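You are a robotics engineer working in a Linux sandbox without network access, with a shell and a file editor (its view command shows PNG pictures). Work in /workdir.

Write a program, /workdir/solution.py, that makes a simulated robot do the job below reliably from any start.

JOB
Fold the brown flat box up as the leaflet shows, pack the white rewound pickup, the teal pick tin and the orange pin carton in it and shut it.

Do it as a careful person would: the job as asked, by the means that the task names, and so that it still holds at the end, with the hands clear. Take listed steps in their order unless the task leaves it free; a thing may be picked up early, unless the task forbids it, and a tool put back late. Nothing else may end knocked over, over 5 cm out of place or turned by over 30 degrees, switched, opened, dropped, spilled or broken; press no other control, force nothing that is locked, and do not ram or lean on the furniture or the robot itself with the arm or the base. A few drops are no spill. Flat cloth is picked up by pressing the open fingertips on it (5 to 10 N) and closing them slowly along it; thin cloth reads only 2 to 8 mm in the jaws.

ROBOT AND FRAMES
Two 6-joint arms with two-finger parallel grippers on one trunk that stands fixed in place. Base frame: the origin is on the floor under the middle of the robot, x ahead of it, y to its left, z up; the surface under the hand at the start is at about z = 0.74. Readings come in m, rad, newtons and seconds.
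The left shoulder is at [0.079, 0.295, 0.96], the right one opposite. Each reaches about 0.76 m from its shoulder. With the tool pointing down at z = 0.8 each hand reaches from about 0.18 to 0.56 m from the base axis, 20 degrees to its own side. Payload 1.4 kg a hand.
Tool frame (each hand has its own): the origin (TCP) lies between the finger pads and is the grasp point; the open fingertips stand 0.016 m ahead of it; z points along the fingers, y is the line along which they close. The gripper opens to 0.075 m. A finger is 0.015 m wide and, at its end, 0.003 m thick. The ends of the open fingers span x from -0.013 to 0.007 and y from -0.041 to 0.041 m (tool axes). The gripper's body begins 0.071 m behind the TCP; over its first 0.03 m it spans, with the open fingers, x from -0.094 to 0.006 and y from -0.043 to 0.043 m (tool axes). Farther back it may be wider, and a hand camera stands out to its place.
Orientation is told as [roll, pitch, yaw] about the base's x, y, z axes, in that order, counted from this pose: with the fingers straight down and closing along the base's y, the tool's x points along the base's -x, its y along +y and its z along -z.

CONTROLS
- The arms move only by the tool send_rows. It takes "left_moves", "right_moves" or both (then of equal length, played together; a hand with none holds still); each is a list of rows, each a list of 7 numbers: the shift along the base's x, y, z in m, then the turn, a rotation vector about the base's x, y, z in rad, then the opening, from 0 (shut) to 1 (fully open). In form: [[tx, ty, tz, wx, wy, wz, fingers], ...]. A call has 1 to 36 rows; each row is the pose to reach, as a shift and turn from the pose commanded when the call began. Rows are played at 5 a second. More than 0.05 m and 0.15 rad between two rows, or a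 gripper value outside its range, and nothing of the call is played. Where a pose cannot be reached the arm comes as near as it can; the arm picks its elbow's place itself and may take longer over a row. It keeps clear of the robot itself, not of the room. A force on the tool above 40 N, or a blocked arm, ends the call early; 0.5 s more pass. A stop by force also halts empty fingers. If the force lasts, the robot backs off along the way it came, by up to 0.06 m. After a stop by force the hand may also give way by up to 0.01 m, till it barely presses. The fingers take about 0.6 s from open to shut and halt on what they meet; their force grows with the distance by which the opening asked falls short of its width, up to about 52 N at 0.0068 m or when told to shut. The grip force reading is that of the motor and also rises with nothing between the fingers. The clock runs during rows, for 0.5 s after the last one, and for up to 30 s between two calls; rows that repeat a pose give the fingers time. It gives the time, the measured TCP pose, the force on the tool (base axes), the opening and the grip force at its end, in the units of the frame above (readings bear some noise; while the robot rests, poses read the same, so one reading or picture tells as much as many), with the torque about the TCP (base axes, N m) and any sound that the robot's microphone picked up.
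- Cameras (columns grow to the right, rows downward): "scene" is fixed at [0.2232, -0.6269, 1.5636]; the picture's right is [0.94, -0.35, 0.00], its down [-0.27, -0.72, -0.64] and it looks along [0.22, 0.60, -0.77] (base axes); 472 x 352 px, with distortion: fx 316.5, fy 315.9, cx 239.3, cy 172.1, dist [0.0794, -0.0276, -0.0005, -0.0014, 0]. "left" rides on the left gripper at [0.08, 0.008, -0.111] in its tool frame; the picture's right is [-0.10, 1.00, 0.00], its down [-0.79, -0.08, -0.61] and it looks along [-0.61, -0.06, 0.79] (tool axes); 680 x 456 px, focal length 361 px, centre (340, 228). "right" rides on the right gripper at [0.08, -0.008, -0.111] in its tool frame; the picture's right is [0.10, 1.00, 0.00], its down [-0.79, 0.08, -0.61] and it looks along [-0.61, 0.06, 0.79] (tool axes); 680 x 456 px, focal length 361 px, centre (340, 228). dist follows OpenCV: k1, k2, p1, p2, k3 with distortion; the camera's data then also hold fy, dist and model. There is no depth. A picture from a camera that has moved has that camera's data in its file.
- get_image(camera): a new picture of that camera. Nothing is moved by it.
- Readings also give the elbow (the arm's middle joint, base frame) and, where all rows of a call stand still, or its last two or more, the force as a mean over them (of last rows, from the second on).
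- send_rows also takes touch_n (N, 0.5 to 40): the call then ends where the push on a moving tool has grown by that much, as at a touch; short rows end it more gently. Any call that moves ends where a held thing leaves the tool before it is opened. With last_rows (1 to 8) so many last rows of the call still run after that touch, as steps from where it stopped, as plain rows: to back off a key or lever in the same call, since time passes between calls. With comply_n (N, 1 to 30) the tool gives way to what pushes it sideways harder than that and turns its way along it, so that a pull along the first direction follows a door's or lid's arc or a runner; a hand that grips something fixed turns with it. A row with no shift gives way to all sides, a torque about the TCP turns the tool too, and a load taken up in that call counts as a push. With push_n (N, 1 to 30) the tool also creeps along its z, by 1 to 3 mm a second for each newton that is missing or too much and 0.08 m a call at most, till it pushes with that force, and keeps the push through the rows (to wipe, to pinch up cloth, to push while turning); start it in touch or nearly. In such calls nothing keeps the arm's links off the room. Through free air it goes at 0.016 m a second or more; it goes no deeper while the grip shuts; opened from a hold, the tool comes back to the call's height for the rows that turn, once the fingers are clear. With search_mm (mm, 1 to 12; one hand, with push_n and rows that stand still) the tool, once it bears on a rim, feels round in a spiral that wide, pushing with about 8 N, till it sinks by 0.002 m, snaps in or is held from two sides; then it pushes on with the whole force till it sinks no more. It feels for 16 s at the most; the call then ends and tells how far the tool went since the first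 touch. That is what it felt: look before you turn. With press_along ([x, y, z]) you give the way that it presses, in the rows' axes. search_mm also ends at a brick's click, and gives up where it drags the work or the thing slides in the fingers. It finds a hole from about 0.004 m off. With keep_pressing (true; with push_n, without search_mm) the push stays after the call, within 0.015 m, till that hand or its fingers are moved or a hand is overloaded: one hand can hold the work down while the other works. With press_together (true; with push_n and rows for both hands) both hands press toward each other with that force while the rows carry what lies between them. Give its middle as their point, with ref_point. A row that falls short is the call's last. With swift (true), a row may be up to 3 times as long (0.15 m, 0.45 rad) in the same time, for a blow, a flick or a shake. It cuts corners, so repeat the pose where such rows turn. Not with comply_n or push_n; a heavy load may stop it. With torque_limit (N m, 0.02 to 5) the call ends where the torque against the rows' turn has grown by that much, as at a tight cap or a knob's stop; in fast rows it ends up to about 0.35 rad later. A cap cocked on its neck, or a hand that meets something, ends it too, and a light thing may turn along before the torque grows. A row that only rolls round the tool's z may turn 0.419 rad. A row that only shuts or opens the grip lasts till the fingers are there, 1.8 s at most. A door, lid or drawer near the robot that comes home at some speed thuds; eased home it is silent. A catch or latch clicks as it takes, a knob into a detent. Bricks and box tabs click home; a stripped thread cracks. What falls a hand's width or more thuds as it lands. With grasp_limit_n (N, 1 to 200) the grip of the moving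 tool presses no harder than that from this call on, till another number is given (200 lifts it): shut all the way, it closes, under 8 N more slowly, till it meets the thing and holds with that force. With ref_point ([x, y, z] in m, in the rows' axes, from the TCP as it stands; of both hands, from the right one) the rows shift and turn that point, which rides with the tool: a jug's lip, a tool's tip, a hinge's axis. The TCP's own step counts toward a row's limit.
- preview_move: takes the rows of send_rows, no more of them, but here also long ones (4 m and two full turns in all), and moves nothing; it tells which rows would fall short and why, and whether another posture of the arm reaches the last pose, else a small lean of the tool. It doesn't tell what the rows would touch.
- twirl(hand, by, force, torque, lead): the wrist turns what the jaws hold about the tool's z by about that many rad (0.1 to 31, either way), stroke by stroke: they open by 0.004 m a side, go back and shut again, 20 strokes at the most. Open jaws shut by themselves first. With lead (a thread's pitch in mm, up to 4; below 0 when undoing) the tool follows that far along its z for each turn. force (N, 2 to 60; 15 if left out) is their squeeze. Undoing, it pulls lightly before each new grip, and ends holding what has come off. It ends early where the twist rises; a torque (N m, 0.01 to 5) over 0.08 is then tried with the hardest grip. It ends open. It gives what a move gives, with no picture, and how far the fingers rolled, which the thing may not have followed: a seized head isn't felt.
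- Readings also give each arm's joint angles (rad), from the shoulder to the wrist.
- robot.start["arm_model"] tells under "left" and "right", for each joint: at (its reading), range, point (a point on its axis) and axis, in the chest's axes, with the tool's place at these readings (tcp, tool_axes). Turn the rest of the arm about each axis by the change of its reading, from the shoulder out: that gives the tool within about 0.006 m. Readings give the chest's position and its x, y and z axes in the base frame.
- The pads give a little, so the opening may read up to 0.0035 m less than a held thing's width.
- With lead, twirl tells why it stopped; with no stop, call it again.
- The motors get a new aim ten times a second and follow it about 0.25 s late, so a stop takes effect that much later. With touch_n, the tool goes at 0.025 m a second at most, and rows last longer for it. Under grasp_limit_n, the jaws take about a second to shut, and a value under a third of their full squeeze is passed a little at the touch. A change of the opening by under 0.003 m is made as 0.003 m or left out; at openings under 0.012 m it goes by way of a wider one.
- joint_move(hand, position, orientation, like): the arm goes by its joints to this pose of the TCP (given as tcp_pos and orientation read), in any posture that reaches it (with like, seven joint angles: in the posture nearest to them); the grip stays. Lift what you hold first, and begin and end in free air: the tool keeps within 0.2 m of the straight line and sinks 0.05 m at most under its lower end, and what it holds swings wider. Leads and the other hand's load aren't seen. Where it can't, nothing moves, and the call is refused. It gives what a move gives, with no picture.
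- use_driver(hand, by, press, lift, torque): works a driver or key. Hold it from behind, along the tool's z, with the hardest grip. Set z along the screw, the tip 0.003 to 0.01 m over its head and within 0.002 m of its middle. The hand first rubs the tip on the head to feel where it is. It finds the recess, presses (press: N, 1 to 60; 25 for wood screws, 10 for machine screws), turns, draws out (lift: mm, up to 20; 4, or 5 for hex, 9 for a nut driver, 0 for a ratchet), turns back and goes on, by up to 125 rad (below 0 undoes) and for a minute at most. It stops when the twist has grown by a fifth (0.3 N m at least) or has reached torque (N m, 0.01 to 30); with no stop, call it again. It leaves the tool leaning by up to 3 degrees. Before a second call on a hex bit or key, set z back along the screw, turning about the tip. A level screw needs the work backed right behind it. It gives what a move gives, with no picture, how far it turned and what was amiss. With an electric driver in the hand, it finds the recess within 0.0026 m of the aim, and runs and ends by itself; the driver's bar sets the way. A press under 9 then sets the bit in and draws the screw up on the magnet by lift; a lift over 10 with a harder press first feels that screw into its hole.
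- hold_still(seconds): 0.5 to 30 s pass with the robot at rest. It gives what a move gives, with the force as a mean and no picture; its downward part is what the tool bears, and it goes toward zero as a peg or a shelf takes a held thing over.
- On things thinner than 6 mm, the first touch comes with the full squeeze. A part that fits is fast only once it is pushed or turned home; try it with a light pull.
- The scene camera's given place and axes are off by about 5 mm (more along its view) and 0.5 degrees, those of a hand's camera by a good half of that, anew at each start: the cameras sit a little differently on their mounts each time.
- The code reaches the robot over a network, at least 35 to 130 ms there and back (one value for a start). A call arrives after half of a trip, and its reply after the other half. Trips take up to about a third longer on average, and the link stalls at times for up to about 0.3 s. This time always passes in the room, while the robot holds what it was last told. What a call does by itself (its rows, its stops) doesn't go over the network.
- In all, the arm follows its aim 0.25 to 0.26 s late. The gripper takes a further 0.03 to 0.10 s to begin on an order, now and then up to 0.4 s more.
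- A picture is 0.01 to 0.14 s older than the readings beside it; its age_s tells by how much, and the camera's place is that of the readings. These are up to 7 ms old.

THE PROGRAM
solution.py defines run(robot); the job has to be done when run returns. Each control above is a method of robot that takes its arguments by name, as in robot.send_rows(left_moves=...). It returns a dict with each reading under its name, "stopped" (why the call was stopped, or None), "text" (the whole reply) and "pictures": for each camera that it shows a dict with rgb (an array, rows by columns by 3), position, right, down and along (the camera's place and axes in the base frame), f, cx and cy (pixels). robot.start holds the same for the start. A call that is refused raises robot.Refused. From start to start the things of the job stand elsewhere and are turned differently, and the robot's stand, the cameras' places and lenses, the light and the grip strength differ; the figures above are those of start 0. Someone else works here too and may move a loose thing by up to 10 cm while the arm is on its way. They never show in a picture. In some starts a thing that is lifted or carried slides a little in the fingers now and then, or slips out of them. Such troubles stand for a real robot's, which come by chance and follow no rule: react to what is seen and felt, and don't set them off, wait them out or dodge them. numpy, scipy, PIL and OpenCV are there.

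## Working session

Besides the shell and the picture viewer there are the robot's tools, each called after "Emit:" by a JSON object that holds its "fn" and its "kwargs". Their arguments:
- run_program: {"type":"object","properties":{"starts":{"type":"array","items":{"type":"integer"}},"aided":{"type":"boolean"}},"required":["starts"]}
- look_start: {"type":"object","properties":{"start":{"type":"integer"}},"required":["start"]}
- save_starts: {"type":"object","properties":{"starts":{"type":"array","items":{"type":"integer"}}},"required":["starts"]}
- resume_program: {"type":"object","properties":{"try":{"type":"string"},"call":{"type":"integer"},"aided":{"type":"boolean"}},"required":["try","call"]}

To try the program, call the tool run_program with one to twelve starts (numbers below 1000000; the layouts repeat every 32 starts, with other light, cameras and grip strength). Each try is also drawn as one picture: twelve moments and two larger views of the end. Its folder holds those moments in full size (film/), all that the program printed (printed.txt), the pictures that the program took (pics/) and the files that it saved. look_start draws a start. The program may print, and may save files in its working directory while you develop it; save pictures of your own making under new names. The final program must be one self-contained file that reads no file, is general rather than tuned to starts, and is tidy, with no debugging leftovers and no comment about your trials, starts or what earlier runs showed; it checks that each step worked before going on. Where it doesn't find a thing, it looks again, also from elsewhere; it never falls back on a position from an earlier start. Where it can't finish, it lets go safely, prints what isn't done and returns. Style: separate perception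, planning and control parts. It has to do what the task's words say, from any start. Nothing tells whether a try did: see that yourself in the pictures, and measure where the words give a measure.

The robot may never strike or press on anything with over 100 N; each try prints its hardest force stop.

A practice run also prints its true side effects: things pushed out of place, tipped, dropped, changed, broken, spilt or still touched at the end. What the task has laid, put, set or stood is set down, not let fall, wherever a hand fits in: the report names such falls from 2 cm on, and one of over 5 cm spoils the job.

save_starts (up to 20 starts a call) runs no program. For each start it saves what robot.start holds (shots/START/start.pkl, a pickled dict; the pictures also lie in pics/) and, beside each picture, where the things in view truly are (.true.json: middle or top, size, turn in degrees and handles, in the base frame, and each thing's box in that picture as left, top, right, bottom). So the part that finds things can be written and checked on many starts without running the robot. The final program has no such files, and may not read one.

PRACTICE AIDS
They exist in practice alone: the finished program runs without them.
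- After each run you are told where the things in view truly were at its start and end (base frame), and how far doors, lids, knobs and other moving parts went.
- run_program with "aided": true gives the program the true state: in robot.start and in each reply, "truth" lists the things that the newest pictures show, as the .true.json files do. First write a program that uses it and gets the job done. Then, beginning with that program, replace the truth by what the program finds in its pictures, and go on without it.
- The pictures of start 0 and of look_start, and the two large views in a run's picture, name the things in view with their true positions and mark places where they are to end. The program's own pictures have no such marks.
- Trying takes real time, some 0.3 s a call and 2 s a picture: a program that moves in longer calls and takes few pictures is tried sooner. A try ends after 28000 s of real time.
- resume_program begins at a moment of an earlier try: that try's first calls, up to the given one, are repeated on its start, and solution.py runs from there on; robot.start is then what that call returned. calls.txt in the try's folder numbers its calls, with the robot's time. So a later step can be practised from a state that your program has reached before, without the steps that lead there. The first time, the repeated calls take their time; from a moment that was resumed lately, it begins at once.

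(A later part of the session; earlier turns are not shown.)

```bash
cd /workdir; ls; ls dev; wc -l dev/p*.py; cat solution.py
```

```text
dev
dev_bak1
dev_bak2
dev_bak3
dev_bak4
pics
runs
shots
solution.py
start0
tmp
__pycache__
ba.py
base.py
cal1.py
clear.py
col.py
fake.py
flat.py
g1.py
h.py
k1.py
lg.py
m0.py
m1.py
m2.py
mont.py
p0_geo.py
p1_vis.py
p2_ctl.py
p3_job.py
p4_run.py
plot.py
r1.py
rd.py
stiff.py
synth.py
t_8.py
t_find.py
t_k.py
t_near.py
t_read.py
t_turn.py
top.py
trace.py
zoom.py
   269 dev/p0_geo.py
   429 dev/p1_vis.py
   292 dev/p2_ctl.py
   644 dev/p3_job.py
   663 dev/p4_run.py
    16 dev/plot.py
  2313 total
import sys; sys.path.insert(0,'/workdir/dev')
from h import *
import p4_run
p4_run.ATTEMPTS=3
@main
def run(robot):
    j=devjob(robot); j.begin(); j.ck('s0')
    while j.stages: j.next_stage()
    j.finish(); j.note('end')
    print('DONE')
```

```bash
cd /workdir; cat dev/p0_geo.py; cat dev/p1_vis.py
```

```text
"""Folds a flat mailer box, packs three small things in it and shuts it."""
import re
from collections import Counter
from functools import lru_cache
from itertools import product

import cv2
import numpy as np
from scipy.ndimage import distance_transform_edt, map_coordinates
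from scipy.optimize import least_squares
from scipy.spatial import cKDTree
from scipy.spatial.transform import Rotation

# ============================================================================
# Geometry: poses, the box, the hand and the arm
# ============================================================================

MM = 0.001
DEG = np.pi / 180
TABLE_Z = 0.74
CARD = 3 * MM
X, Y, Z = np.eye(3)
TOOL_DOWN = np.diag([-1.0, 1.0, -1.0])
HANDS = ("left", "right")


def turn(vector):
    """The matrix of a rotation vector."""
    return cv2.Rodrigues(np.asarray(vector, float).reshape(3, 1))[0]


def turn_vector(matrix):
    return Rotation.from_matrix(matrix).as_rotvec()


def pose(position=(0, 0, 0), rotation=None):
    result = np.eye(4)
    result[:3, 3] = position
    if rotation is not None:
        result[:3, :3] = rotation
    return result


def inverse(frame):
    return pose(-frame[:3, :3].T @ frame[:3, 3], frame[:3, :3].T)


def apply(frame, points):
    return np.asarray(points, float) @ frame[:3, :3].T + frame[:3, 3]


def about(point, vector):
    """The motion that turns by a rotation vector about a point."""
    rotation = turn(vector)
    return pose(np.asarray(point) - rotation @ point, rotation)


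def blend(first, second, share):
    swing = turn_vector(second[:3, :3] @ first[:3, :3].T)
    return pose(first[:3, 3] + share * (second[:3, 3] - first[:3, 3]), turn(share * swing) @ first[:3, :3])


def on_table(x, y, yaw):
    return pose((x, y, TABLE_Z), turn(yaw * Z))


def yaw_of(frame):
    return np.arctan2(frame[1, 0], frame[0, 0])


def wrap(angle, period=2 * np.pi):
    return (angle + period / 2) % period - period / 2


def unit(vector):
    return vector / np.linalg.norm(vector, axis=-1, keepdims=True)


def dot(first, second):
    return np.sum(first * second, -1)


class Panel:
    """One stiff piece of the blank, in the flat blank's frame (mm).

    The frame lies on the table under the middle of the box's floor: x runs to
    the right along the long walls and y toward the lid.
    """

    def __init__(self, parent, hinge, axis, outline, creases):
        self.parent = parent
        self.hinge = np.array([*hinge, 1.5]) * MM
        self.axis = np.array(axis, float)
        self.outline = np.array(outline, float) * MM
        self.creases = creases


def make_panels():
    def both_halves(half):
        return half + [(-x, y) for x, y in half[::-1]]

    panels = {
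        "floor": Panel(None, (0, 0), X, both_halves([(96.5, -56.6), (96.5, 56.6)]), (0, 1, 2, 3)),
        "front": Panel("floor", (0, -56.6), -X, both_halves([(98, -99.7), (98, -56.6)]), (1, 3)),
        "top": Panel("front", (0, -99.7), -X, both_halves([(94, -106.5), (94.3, -99.7)]), (1, 3)),
        "inner": Panel("top", (0, -106.5), -X, both_halves(
            [(36, -147.7), (38, -150.7), (69, -150.7), (71, -147.7), (91, -147.7), (94, -106.5)]), (5,)),
        "back": Panel("floor", (0, 56.6), X, both_halves([(96.5, 56.6), (96.5, 99.8)]), (1, 3)),
        "lid": Panel("back", (0, 99.8), X, both_halves([(92, 99.8), (92, 202.6)]), (0, 1, 2, 3)),
        "flap": Panel("lid", (0, 202.6), X, both_halves([(88, 202.6), (76, 238.2)]), (3,)),
    }
    for name, s in (("right", 1), ("left", -1)):
        def sided(outline, s=s):
            return [(s * x, y) for x, y in outline]

        panels[name + " side"] = Panel("floor", (s * 96.5, 0), -s * Y, sided(
            [(96.5, -53), (139.9, -53), (139.9, 53), (96.5, 53)]), (0, 2, 3))
        panels[name + " front ear"] = Panel(name + " side", (0, -53), -X, sided(
            [(100, -53), (100, -109.1), (128.1, -109.1), (138, -89.4), (138, -53)]), (4,))
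        panels[name + " back ear"] = Panel(name + " side", (0, 53), X, sided(
            [(99.6, 53), (99.6, 104.1), (128.1, 104.1), (138, 84.1), (138, 53)]), (4,))
        panels[name + " wing"] = Panel("lid", (s * 92, 0), -s * Y, sided(
            [(92, 107.9), (100.5, 109.6), (109.7, 116.1), (119.1, 129.2), (127.5, 145.4), (127.5, 183.1),
             (92, 196.8)]), (6,))
    return panels


PANELS = make_panels()
SLOTS = [np.array([(s * 35, -52.5), (s * 72, -52.5), (s * 72, -47.1), (s * 35, -47.1)]) * MM for s in (1, -1)]


def panel_frames(angles):
    """For each panel, the motion from its place in the flat blank to its folded place."""
    frames = {}
    for name, panel in PANELS.items():
        fold = about(panel.hinge, panel.axis * angles.get(name, 0.0))
        frames[name] = frames[panel.parent] @ fold if panel.parent else fold
    return frames


class Item:
    """A thing to pack, as a prism (mm): its outline, and the heights between which it shows its colour."""

    def __init__(self, length, width, rounding, coloured):
        angles = np.arange(0.5, 24) * np.pi / 12
        rim = np.c_[np.cos(angles), np.sin(angles)]
        self.length, self.width, self.rounding = length, width, rounding
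        self.outline = (np.sign(rim) * [length / 2 - rounding, width / 2 - rounding] + rounding * rim) * MM
        self.coloured = np.concatenate([np.c_[self.outline, np.full(24, height * MM)] for height in coloured])

    def surface(self):
        points = block((-self.length / 2, -self.width / 2, 0), (self.length / 2, self.width / 2, 17), 4)
        return points[self.distance(points) < 0.5 * MM]

    def distance(self, points):
        """From its outline, for points in its own frame."""
        beyond = np.abs(points[..., :2]) - (np.array([self.length, self.width]) / 2 - self.rounding) * MM
        return np.linalg.norm(np.maximum(beyond, 0), axis=-1) + np.minimum(beyond.max(-1), 0) - self.rounding * MM


ITEMS = {"pickup": Item(70, 18, 9, (13, 16)), "tin": Item(48, 48, 24, (10, 16)), "carton": Item(50, 34, 0, (0, 17))}


def finger_edges(width=0.0):
    """Points along the long edges of both fingers, in the tool's frame."""
    z = np.arange(16.0, -50.0, -1.0)
    slanted = np.interp(z, [-50, -45, -35, -20, 0, 16], [-98, -75, -52, -36, -17, -4])
    thickness = np.interp(z, [-60, -30, -10, 0, 16], [27, 14, 7, 5, 2.5])
    return np.concatenate([np.c_[x, side * (y * MM + width / 2) / MM, z] * MM for side in (-1, 1)
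                           for x in (slanted, 0 * z + 7) for y in (0 * z, thickness)])


def block(low, high, spacing):
    """Points all over the faces of a block (mm)."""
    axes = [np.linspace(a, b, max(2, int((b - a) / spacing) + 1)) for a, b in zip(low, high)]
    points = np.stack(np.meshgrid(*axes), -1).reshape(-1, 3)
    return points[((points == low) | (points == high)).any(1)] * MM


GRIPPER_BODY = block((-94, -55, -101), (6, 55, -71), 10)
WRIST_AND_CAMERA = np.r_[block((-74, -30, -260), (-14, 30, -101), 12), block((-14, -15, -150), (80, 15, -125), 12),
                         apply(pose((0.08, 0, -0.111), turn(-0.66 * Y)), block((-21, -29, -23), (21, 29, 3), 8))]


def hand_points(width):
    """Points all over a hand, in the tool's frame."""
    half = width / MM / 2 + 27
    return np.r_[finger_edges(width)[::3], block((-98, -half, -71), (7, half, -50), 10), GRIPPER_BODY, WRIST_AND_CAMERA]


def within(outline, points):
    """Which points lie inside a convex outline."""
    hull = cv2.convexHull(np.float32(outline / MM))[:, 0] * MM
    sides, offsets = np.roll(hull, -1, 0) - hull, points[:, None, :2] - hull
    return (sides[:, 0] * offsets[..., 1] - sides[:, 1] * offsets[..., 0] >= 0).all(1)


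def outer_gap(name, frame, points):
    """The least distance of the points over a panel from its outer face."""
    local = apply(inverse(frame), points)
    over = within(PANELS[name].outline, local)
    return -local[over, 2].max() if over.any() else np.inf


class Chain:
    """Forward and inverse kinematics of one arm, as its motors reckon them."""

    JOINTS = [0, 1, 3, 4, 5, 6]
    BEAM_CORNER = (0.157, 0.832)

    def __init__(self, start, hand):
        model = start["arm_model"][hand]
        chest = np.array(start["chest position"])
        self.home = np.array(model["at"])[self.JOINTS]
        self.limits = np.array(model["range"])[self.JOINTS]
        self.points = np.array(model["point"])[self.JOINTS] + chest
        self.axes = unit(np.array(model["axis"])[self.JOINTS])
        self.tool = pose(np.array(model["tcp"]) + chest,
                         Rotation.from_matrix(np.array(model["tool_axes"]).T).as_matrix())

    def links(self, joints):
        """The tool's pose and a point and the direction of each joint's axis."""
        frame, points, axes = np.eye(4), [], []
        for point, axis, change in zip(self.points, self.axes, joints - self.home):
            points.append(apply(frame, point))
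            axes.append(frame[:3, :3] @ axis)
            frame = frame @ about(point, axis * change)
        return frame @ self.tool, np.array(points), np.array(axes)

    def forward(self, joints):
        return self.links(joints)[0]

    def solve(self, goal, joints):
        """The joint angles nearest to the goal, and by how much they miss it."""
        for _ in range(30):
            tool, points, axes = self.links(joints)
            error = np.r_[goal[:3, 3] - tool[:3, 3], 0.2 * turn_vector(goal[:3, :3] @ tool[:3, :3].T)]
            if np.abs(error).max() < 2e-5:
                break
            jacobian = np.vstack([np.cross(axes, tool[:3, 3] - points).T, 0.2 * axes.T])
            step = np.linalg.solve(jacobian.T @ jacobian + 1e-5 * np.eye(6), jacobian.T @ error)
            joints = np.clip(joints + step * min(1.0, 0.4 / np.abs(step).max()), *self.limits.T)
        return joints, np.linalg.norm(error)

    def margin(self, joints):
        return np.minimum(joints - self.limits[:, 0], self.limits[:, 1] - joints).min()

    def slack(self, tools):
        """For many poses of the tool, about how far (m) each is from the end of the reach and from the chest."""
        across, fingers, place = tools[..., :3, 0], tools[..., :3, 2], tools[..., :3, 3]
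        wrist = place - 0.1663 * fingers - 0.044 * across - [*self.points[0, :2], self.points[1, 2]]
        outward = unit(wrist * [1, 1, 0])
        sideways = np.cross(Z, outward)
        link = unit(fingers - dot(fingers, sideways)[..., None] * sideways)
        span = wrist - 0.074 * link - 0.02 * outward
        length = np.linalg.norm(span, axis=-1)
        forearm = np.arctan2(dot(span, outward), span[..., 2]) + 0.24 + np.arccos(
            np.clip((length ** 2 - 0.0061) / (0.5044 * length), -1, 1))
        pitch = wrap(np.arctan2(dot(link, outward), link[..., 2]) - forearm)
        roll = np.arccos(np.clip(dot(across, np.cross(sideways, link)), -1, 1))
        margins = [0.51 - length, 0.15 * (1.5 - np.abs(pitch)), 0.15 * (2.0 - roll)]
        camera, body = place + 0.08 * across - 0.118 * fingers, place - 0.044 * across - 0.078 * fingers
        for point, from_beam, from_shoulder in ((camera, 0.043, 0.1), (body, 0.065, 0.125)):
            beyond = point[..., ::2] - self.BEAM_CORNER
            margins += [np.linalg.norm(np.maximum(beyond, 0), axis=-1) + np.minimum(beyond.max(-1), 0) - from_beam,
                        np.linalg.norm(point[..., :2] - self.points[0, :2], axis=-1) - from_shoulder]
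        return np.min(margins + [camera[..., 0] - 0.13], 0)


from p0_geo import *  # DEV
# ============================================================================
# Perception
# ============================================================================

UNSEEN_EDGE = 0.15


class Shot:
    """A picture with its camera's pose in the base frame."""

    def __init__(self, picture, hand=None, joints=None):
        self.hand, self.joints = hand, joints
        axes = np.array([picture["right"], picture["down"], picture["along"]], float).T
        self.told = pose(picture["position"], Rotation.from_matrix(axes).as_matrix())
        self.camera = self.told
        self.focal = np.array([picture["f"], picture.get("fy", picture["f"])])
        self.centre = np.array([picture["cx"], picture["cy"]]) - 0.5
        self.distortion = picture.get("dist")
        self.rgb = cv2.GaussianBlur(np.asarray(picture["rgb"], np.float32), (0, 0), 0.7)
        self.light = self.rgb.mean(-1)
        logs = np.log(self.rgb + 4)
        self.warmth = logs[..., 0] - logs[..., 2]
        self.green = logs[..., 1] - (logs[..., 0] + logs[..., 2]) / 2
        self.hidden = np.zeros(self.light.shape, np.uint8)

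    def hide_gripper(self, tool, width):
        """Marks the part of the picture that the camera's own gripper covers."""
        fingers = finger_edges(width)
        finger = np.r_[fingers[len(fingers) // 2:], np.array([(7, 27, -45), (7, 27, -71), (7, 0, -71)]) * MM + width / 2 * Y]
        for part in (finger, finger * [1, -1, 1], GRIPPER_BODY):
            pixels = self.pixels(apply(inverse(self.told) @ tool, part))
            cv2.fillConvexPoly(self.hidden, cv2.convexHull(np.int32(np.clip(pixels, -2000, 2000))), 1)
        self.hidden = cv2.dilate(self.hidden, np.ones((11, 11), np.uint8))

    def tints(self):
        """Warmth, green and lightness, each against that of the grey mat."""
        grey = ((np.abs(self.warmth) < 0.27) & (np.abs(self.green) < 0.07) & (self.light > 70) & (self.light < 185)
                & (self.hidden == 0))
        warmth, green, light = (np.median(image[grey]) if grey.any() else usual
                                for image, usual in ((self.warmth, 0), (self.green, 0), (self.light, 120)))
        return self.warmth - warmth, self.green - green, self.light / light

    def on_level(self, pixel, height):
        """The point at a height that a pixel of an undistorted picture shows."""
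        ray = self.camera[:3, :3] @ [*((pixel - self.centre) / self.focal), 1.0]
        return self.camera[:3, 3] + ray * (height - self.camera[2, 3]) / min(ray[2], -1e-3)

    def pixels(self, points):
        """Pixels of points given in the camera's frame."""
        flat = points[..., :2] / np.maximum(points[..., 2:], 0.01)
        if self.distortion is not None:
            k1, k2, p1, p2, k3 = self.distortion
            a, b = np.clip(flat[..., 0], -1.1, 1.1), np.clip(flat[..., 1], -1.1, 1.1)
            r2 = a * a + b * b
            gain = 1 + k1 * r2 + k2 * r2 ** 2 + k3 * r2 ** 3
            flat = np.stack([a * gain + 2 * p1 * a * b + p2 * (r2 + 2 * a * a),
                             b * gain + p1 * (r2 + 2 * b * b) + 2 * p2 * a * b], -1)
        return flat * self.focal + self.centre

    def project(self, points):
        return self.pixels(apply(inverse(self.camera), points))

    def inside(self, pixels, border=1):
        height, width = self.light.shape
        return ((pixels[..., 0] >= border) & (pixels[..., 0] <= width - 1 - border)
                & (pixels[..., 1] >= border) & (pixels[..., 1] <= height - 1 - border))

    def cut_edges(self):
< truncated lines 339-398 >
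...ex, (a, b) in enumerate(zip(loop, ends)):
            length = np.linalg.norm(b - a)
            count = int((length - 4 * MM) / step)
            along = (b - a) / length
            for distance in 2 * MM + (np.arange(count) + 0.5) / max(count, 1) * (length - 4 * MM):
                names.append(name)
                points.append([*(a + distance * along), CARD / 2])
                normals.append([way * along[1], -way * along[0], 0])
                cut.append(index not in creases)
    return np.array(names), np.array(points), np.array(normals), np.array(cut)


RIM_NAMES, RIM_POINTS, RIM_NORMALS, RIM_CUT = rim_points()


def fold_points(frames, names, points):
    result = np.empty_like(points)
    for name in set(names):
        chosen = names == name
        result[chosen] = apply(frames[name], points[chosen])
    return result


def draw_box(shot, view, frames):
    """The box's silhouette, where view is the box's pose in the camera's frame."""
    mask = np.zeros(shot.light.shape, np.uint8)

    def corners(name, loop, height):
        points = apply(view @ frames[name], np.c_[loop, np.full(len(loop), height)])
        return np.round(np.clip(shot.pixels(points), -4000, 4000) * 16).astype(np.int32)

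    for name, panel in PANELS.items():
        low, high = corners(name, panel.outline, 0.0), corners(name, panel.outline, CARD)
        for face in (low, high):
            cv2.fillPoly(mask, [face], 1, shift=4)
        for i in range(len(low)):
            cv2.fillConvexPoly(mask, np.array([low[i - 1], low[i], high[i], high[i - 1]]), 1, shift=4)
        if name == "floor":
            for slot in SLOTS:
                cv2.fillPoly(mask, [corners(name, slot, CARD)], 0, shift=4)
    return mask


def steepest(lines, steps, index):
    """Where each line, sampled at half-pixel steps, falls most steeply in the three pixels after an index."""
    window = np.clip(index[:, None] + np.arange(-1, 8), 0, len(steps) - 1)
    fall = np.maximum(-np.diff(np.take_along_axis(lines, window, 1), axis=1), 0) ** 2 + 1e-9
    return steps[index + 3] + (fall @ (np.arange(-3.5, 4) * 0.5)) / fall.sum(1)


def softened(errors, span):
    """Residuals in which matches that are off by much of the searched span count little."""
    return 0.7 * np.sign(errors) * np.sqrt(np.log1p((6 * errors / span) ** 2))


class Matches:
    """Where a picture shows the card's border near the silhouette of the box as believed."""

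    def __init__(self, shot, view, angles, span):
        frames = panel_frames(angles)

        def pixels(points):
            return shot.pixels(apply(view, fold_points(frames, RIM_NAMES, points)))

        middle = pixels(RIM_POINTS)
        along = unit(pixels(RIM_POINTS + 1e-4 * np.cross(Z, RIM_NORMALS)) - middle + 1e-9)
        normal = np.c_[along[:, 1], -along[:, 0]]
        normal *= np.sign(np.sum(normal * (pixels(RIM_POINTS + 1e-4 * RIM_NORMALS) - middle), 1))[:, None]
        face = np.sign(np.sum(normal * (pixels(RIM_POINTS + 1e-4 * Z) - middle), 1))
        points = RIM_POINTS + face[:, None] * Z * CARD / 2
        here = pixels(points)
        steps = np.arange(-span - 3, span + 3.01, 0.5)
        lines = here[:, None] + normal[:, None] * steps[:, None]
        depth = apply(view, fold_points(frames, RIM_NAMES, points))[:, 2]
        free = sample(draw_box(shot, view, frames).astype(np.float32), here + 2.5 * normal) < 0.1
        usable = free & shot.inside(lines).all(1) & (depth > 0.04) & (sample(shot.hidden, here) == 0)

        warmth, light = sample(shot.warmth, lines), sample(shot.light, lines)
        drop = warmth[:, :-6] - warmth[:, 6:]
        lit = np.minimum(light[:, :-6], light[:, 6:]) > 42
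        weight = np.exp(-0.5 * (steps[3:-3] / (1.2 * span)) ** 2)
        index = np.clip((drop * lit * weight).argmax(1), 1, drop.shape[1] - 2)
        rows = np.arange(len(index))
        found = usable & lit[rows, index] & (drop[rows, index] > 0.15) & (warmth[rows, index] < 1.1)
        offset = steepest(sample(shot.rgb[..., 0] - shot.rgb[..., 2], lines), steps, index)

        self.shot = shot
        self.expected = RIM_NAMES[usable & (light[:, len(steps) // 2] > 42)]
        self.names, self.points, self.normal = RIM_NAMES[found], points[found], normal[found]
        self.target = (here + normal * offset[:, None])[found]

    def errors(self, view, angles):
        points = fold_points(panel_frames(angles), self.names, self.points)
        return np.sum((self.shot.pixels(apply(view, points)) - self.target) * self.normal, 1)


def nudged(frame, change):
    """A frame turned and shifted in its own axes."""
    return frame @ pose(change[3:6], turn(change[:3]))


class BoxFit:
    """The box's pose and fold angles, fitted to its silhouette in one picture.

    spread holds the uncertainty of the turn and the shift in the box's axes; loose maps the folds that
    may have moved to their uncertainty.
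    """

    def __init__(self, shot, box, angles, spread, loose=None, spans=(20, 14, 9, 6, 4, 3)):
        loose = loose or {}
        scale = np.r_[spread, list(loose.values())]
        view = inverse(shot.camera) @ box

        def state(x):
            change = x * scale
            bent = {name: angles.get(name, 0.0) + step for name, step in zip(loose, change[6:])}
            return nudged(view, change), {**angles, **bent}

        x = np.zeros(len(scale))
        for span in spans:
            matches = Matches(shot, *state(x), span)
            solution = least_squares(lambda x: np.r_[softened(matches.errors(*state(x)), span), x], x, max_nfev=15)
            x = solution.x
        self.shot = shot
        self.view, self.angles = state(x)
        self.box = shot.camera @ self.view
        self.information = (solution.jac.T @ solution.jac / np.outer(scale, scale))[:6, :6]
        self.agreeing = matches.names[np.abs(matches.errors(self.view, self.angles)) < 1.2]
        self.expected = matches.expected
        self.count = len(self.agreeing)
        self.share = self.count / max(len(self.expected), 1)

    def merit(self):
        """Of two fits to one picture, the better one agrees along its border and covers more of the card."""
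        return self.share * self.shot.card_evidence()[draw_box(self.shot, self.view, panel_frames(self.angles)) > 0].sum()


def branch(name):
    """A panel and all that hang on it."""
    return [name] + [far for near, panel in PANELS.items() if panel.parent == name for far in branch(near)]


def scan_fold(shot, view, angles, name, choices):
    """The angle of a fold at which the box best covers the card in a picture, with its cut edges on sharp lines."""
    evidence, edges = shot.card_evidence(), shot.cut_edges()
    chosen = np.isin(RIM_NAMES, branch(name)) & RIM_CUT
    area = cv2.contourArea(np.float32(PANELS[name].outline * shot.focal[0] / np.linalg.norm(view[:3, 3])))
    scores = []
    for angle in choices:
        frames = panel_frames({**angles, name: angle})
        pixels = shot.pixels(apply(view, fold_points(frames, RIM_NAMES[chosen], RIM_POINTS[chosen])))
        sharp = np.where(shot.inside(pixels), sample(edges, pixels), UNSEEN_EDGE)
        scores.append(sharp.mean() + 0.5 * evidence[draw_box(shot, view, frames) > 0].sum() / area)
    shot.scores = scores  # DEV
    return choices[np.argmax(scores)]


def read_box(shot, box, angles, loose, doubts):
    """The best fit of the box near where it was, or failing that within a hand's breadth.

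    Loose folds may have moved a little; doubts maps those that may be anywhere to their ranges. All in degrees.
    """
    angles = {name: angle * DEG for name, angle in angles.items()}
    loose = {name: 6 * DEG for name in (*loose, *doubts)}
    spread = np.array([0.015, 0.015, 0.04, 0.006, 0.006, 0.002])
    fit = BoxFit(shot, box, angles, spread, loose)
    if fit.share < 0.8:
        found = search_box([shot], box, angles, 0.13, np.arange(-45, 46, 3))
        fit = max(fit, BoxFit(shot, found, angles, spread, loose), key=BoxFit.merit)
    if not doubts:
        return fit
    angles = dict(fit.angles)
    for name, (low, high) in doubts.items():
        angles[name] = scan_fold(shot, fit.view, angles, name, np.arange(low, high + 1, 2) * DEG)
    return BoxFit(shot, on_table(*fit.box[:2, 3], yaw_of(fit.box)), angles, spread, loose, spans=(9, 6, 4, 3))


class MountFit:
    """How a hand's camera truly sits on its mount, fitted to the outline of the hand's own fingertips."""

    SPREAD = np.array([0.005, 0.005, 0.005, 0.002, 0.002, 0.004])
    OUTLINE = np.array([(7, 10.7, -24), (7, 6.86, -15), (7, 5.41, -8), (7, 4.03, 0), (7, 2.08, 11), (7, 1.6, 12.15),
                        (7, 0.6, 12.15), (-8.65, 0, 11), (-18.3, 0, 0), (-27.2, 0, -14)]) * MM
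    SAMPLES = (9, 7, 8, 11, 0, 4, 0, 11, 14)

    def __init__(self, shots, on_tool, width):
        light = np.mean([shot.light for shot in shots], 0)
        ends = np.array([(a + (b - a) * (k + 0.45) / count, a + (b - a) * (k + 0.55) / count) + width / 2 * Y
                         for a, b, count in zip(self.OUTLINE, self.OUTLINE[1:], self.SAMPLES) for k in range(count)])
        ends = np.r_[ends, ends[:, ::-1] * [1, -1, 1]]

        def pixels(x):
            return shots[0].pixels(apply(inverse(nudged(on_tool, x * self.SPREAD)), ends))

        x = np.zeros(6)
        for span in (14, 10, 6, 3, 2):
            here, along = pixels(x).mean(1), unit(np.diff(pixels(x), axis=1)[:, 0])
            normal = np.c_[-along[:, 1], along[:, 0]]
            steps = np.arange(-span - 3, span + 3.01, 0.5)
            lines = sample(light, here[:, None] + normal[:, None] * steps[:, None])
            rise = (lines[:, 6:] - lines[:, :-6]) * (lines[:, :-6] < 85)
            found = rise.max(1) > 22
            target = here + normal * steepest(-lines, steps, rise.argmax(1))[:, None]
            solution = least_squares(lambda x: np.r_[softened(dot(pixels(x).mean(1) - target, normal)[found], span), x], x)
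            x = solution.x
        self.change, self.weight = x * self.SPREAD, np.linalg.qr(solution.jac)[1] / self.SPREAD
        self.share = np.mean(found & (np.abs(dot(pixels(x).mean(1) - target, normal)) < 0.7))


class Sighting:
    """An item's pose on the table, fitted to the outline of a patch of its colour."""

    DIRECTIONS = np.array([(np.cos(angle), np.sin(angle)) for angle in np.arange(24) * np.pi / 12])

    def __init__(self, shot, item, pixels, level):
        middle = shot.on_level(pixels.mean(0), level + item.coloured[:, 2].mean())
        scale = np.linalg.norm(middle - shot.camera[:3, 3]) / shot.focal[0]
        reach = (pixels @ self.DIRECTIONS.T).max(0) + 0.5

        def placed(x):
            return pose((*(middle[:2] + 0.02 * x[:2]), level), turn(x[2] * Z))

        def residuals(x):
            errors = (shot.project(apply(placed(x), item.coloured)) @ self.DIRECTIONS.T).max(0) - reach
            return errors - np.clip(errors.mean(), -1.5, 1.5)

        yaw = min(np.arange(0, 180, 15) * DEG, key=lambda yaw: np.sum(residuals(np.array([0, 0, yaw])) ** 2))
        solution = least_squares(residuals, [0, 0, yaw], max_nfev=20)
        self.pose = placed(solution.x)
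        self.doubt = (np.sqrt(np.mean(solution.fun ** 2)) + 0.5) * scale


def colour_masks(shot, name):
    """The pixels that surely have an item's colour, and masks that may each hold the whole of it."""
    warmth, green, light = shot.tints()
    if name == "pickup":
        white = (light > 1.42) & (np.abs(warmth) < 0.25) & (np.abs(green) < 0.08)
        return white, [white, white & (light > 1.6)]
    if name == "tin":
        teal = (warmth < -0.3) & (green > 0.17)
        return teal, [teal]
    red = (warmth / 2 - green > 0.33) & (light > 0.3)
    return red & (warmth > 0.9), [red, (warmth > 0.45) | (light > 1.55)]


def sight(shot, name, level=TABLE_Z):
    """Every patch in a hand's picture that looks like an item and is seen whole."""
    sure, masks = colour_masks(shot, name)
    sightings = []
    for mask in masks:
        mask = cv2.morphologyEx(np.uint8(mask), cv2.MORPH_OPEN, np.ones((3, 3), np.uint8))
        mask = cv2.morphologyEx(mask, cv2.MORPH_CLOSE, np.ones((5, 5), np.uint8))
        for contour in cv2.findContours(mask, cv2.RETR_EXTERNAL, cv2.CHAIN_APPROX_NONE)[0]:
            pixels = contour[:, 0]
            whole = shot.inside(pixels, 3).all() and not shot.hidden[pixels[:, 1], pixels[:, 0]].any()
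            if whole and 150 < cv2.contourArea(contour) < 40000:
                patch = cv2.fillPoly(np.zeros_like(mask), [contour], 1) > 0
                if sure[patch].mean() > 0.04:
                    sightings.append(Sighting(shot, ITEMS[name], pixels.astype(float), level))
    return [sighting for sighting in sightings if sighting.doubt < 2.2 * MM]


class Table:
    """Where the table bears more than the blank and the items, and where its near edge runs."""

    CELL = 4 * MM
    CORNER = np.array([0.0, -0.6])

    def __init__(self, shots, box, items):
        xs, ys = np.meshgrid(np.arange(225), np.arange(300), indexing="ij")
        self.ground = ground = np.dstack([np.dstack([xs, ys]) * self.CELL + self.CORNER, np.full(xs.shape, TABLE_Z)])
        bare, seen = np.zeros((2, *xs.shape))
        for shot in shots:
            warmth, green, light = shot.tints()
            mat = (np.abs(warmth) < 0.15) & (np.abs(green) < 0.06) & (light > 0.55) & (light < 1.3)
            pixels = shot.project(ground)
            shown = sample(np.float32(shot.hidden == 0), pixels) * (apply(inverse(shot.camera), ground)[..., 2] > 0.05)
            bare += shown * sample(np.float32(mat), pixels)
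            seen += shown
        blank = np.zeros(xs.shape, np.uint8)
        for panel in PANELS.values():
            cv2.fillPoly(blank, [self.cells(apply(box, np.c_[panel.outline, panel.outline[:, 0] * 0]))[:, ::-1]], 1)
        blank = cv2.dilate(blank, np.ones((5, 5), np.uint8)) > 0
        free = cv2.morphologyEx(np.uint8((bare > 0.45 * seen + 0.1) | blank), cv2.MORPH_OPEN, np.ones((5, 5), np.uint8))
        labels = cv2.connectedComponents(free, connectivity=4)[1]
        free = labels == labels[tuple(self.cells(box[:3, 3]))]
        mat = free & ~blank
        columns = mat.any(0) & (np.abs(ground[0, :, 1] - box[1, 3]) < 0.3)
        self.edge = self.CORNER[0] + np.percentile(mat.argmax(0)[columns], 30) * self.CELL
        rows = mat.any(1) & (np.abs(ground[:, 0, 0] - self.edge - 0.2) < 0.15)
        left_edge = ground[0, -1, 1] - np.median(mat[:, ::-1].argmax(1)[rows]) * self.CELL
        free |= np.abs(ground[..., 1] - left_edge - 0.035) < 0.05
        for name, place in items.items():
            free |= ITEMS[name].distance(apply(inverse(place), ground)) < 16 * MM
        taken = np.uint8(~free & (ground[..., 0] > self.edge + 0.02))
        self.taken = cv2.morphologyEx(taken, cv2.MORPH_OPEN, np.ones((3, 3), np.uint8)) > 0

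    def cells(self, points):
        return np.clip(np.round((points[..., :2] - self.CORNER) / self.CELL), 0, (224, 299)).astype(np.int32)
```

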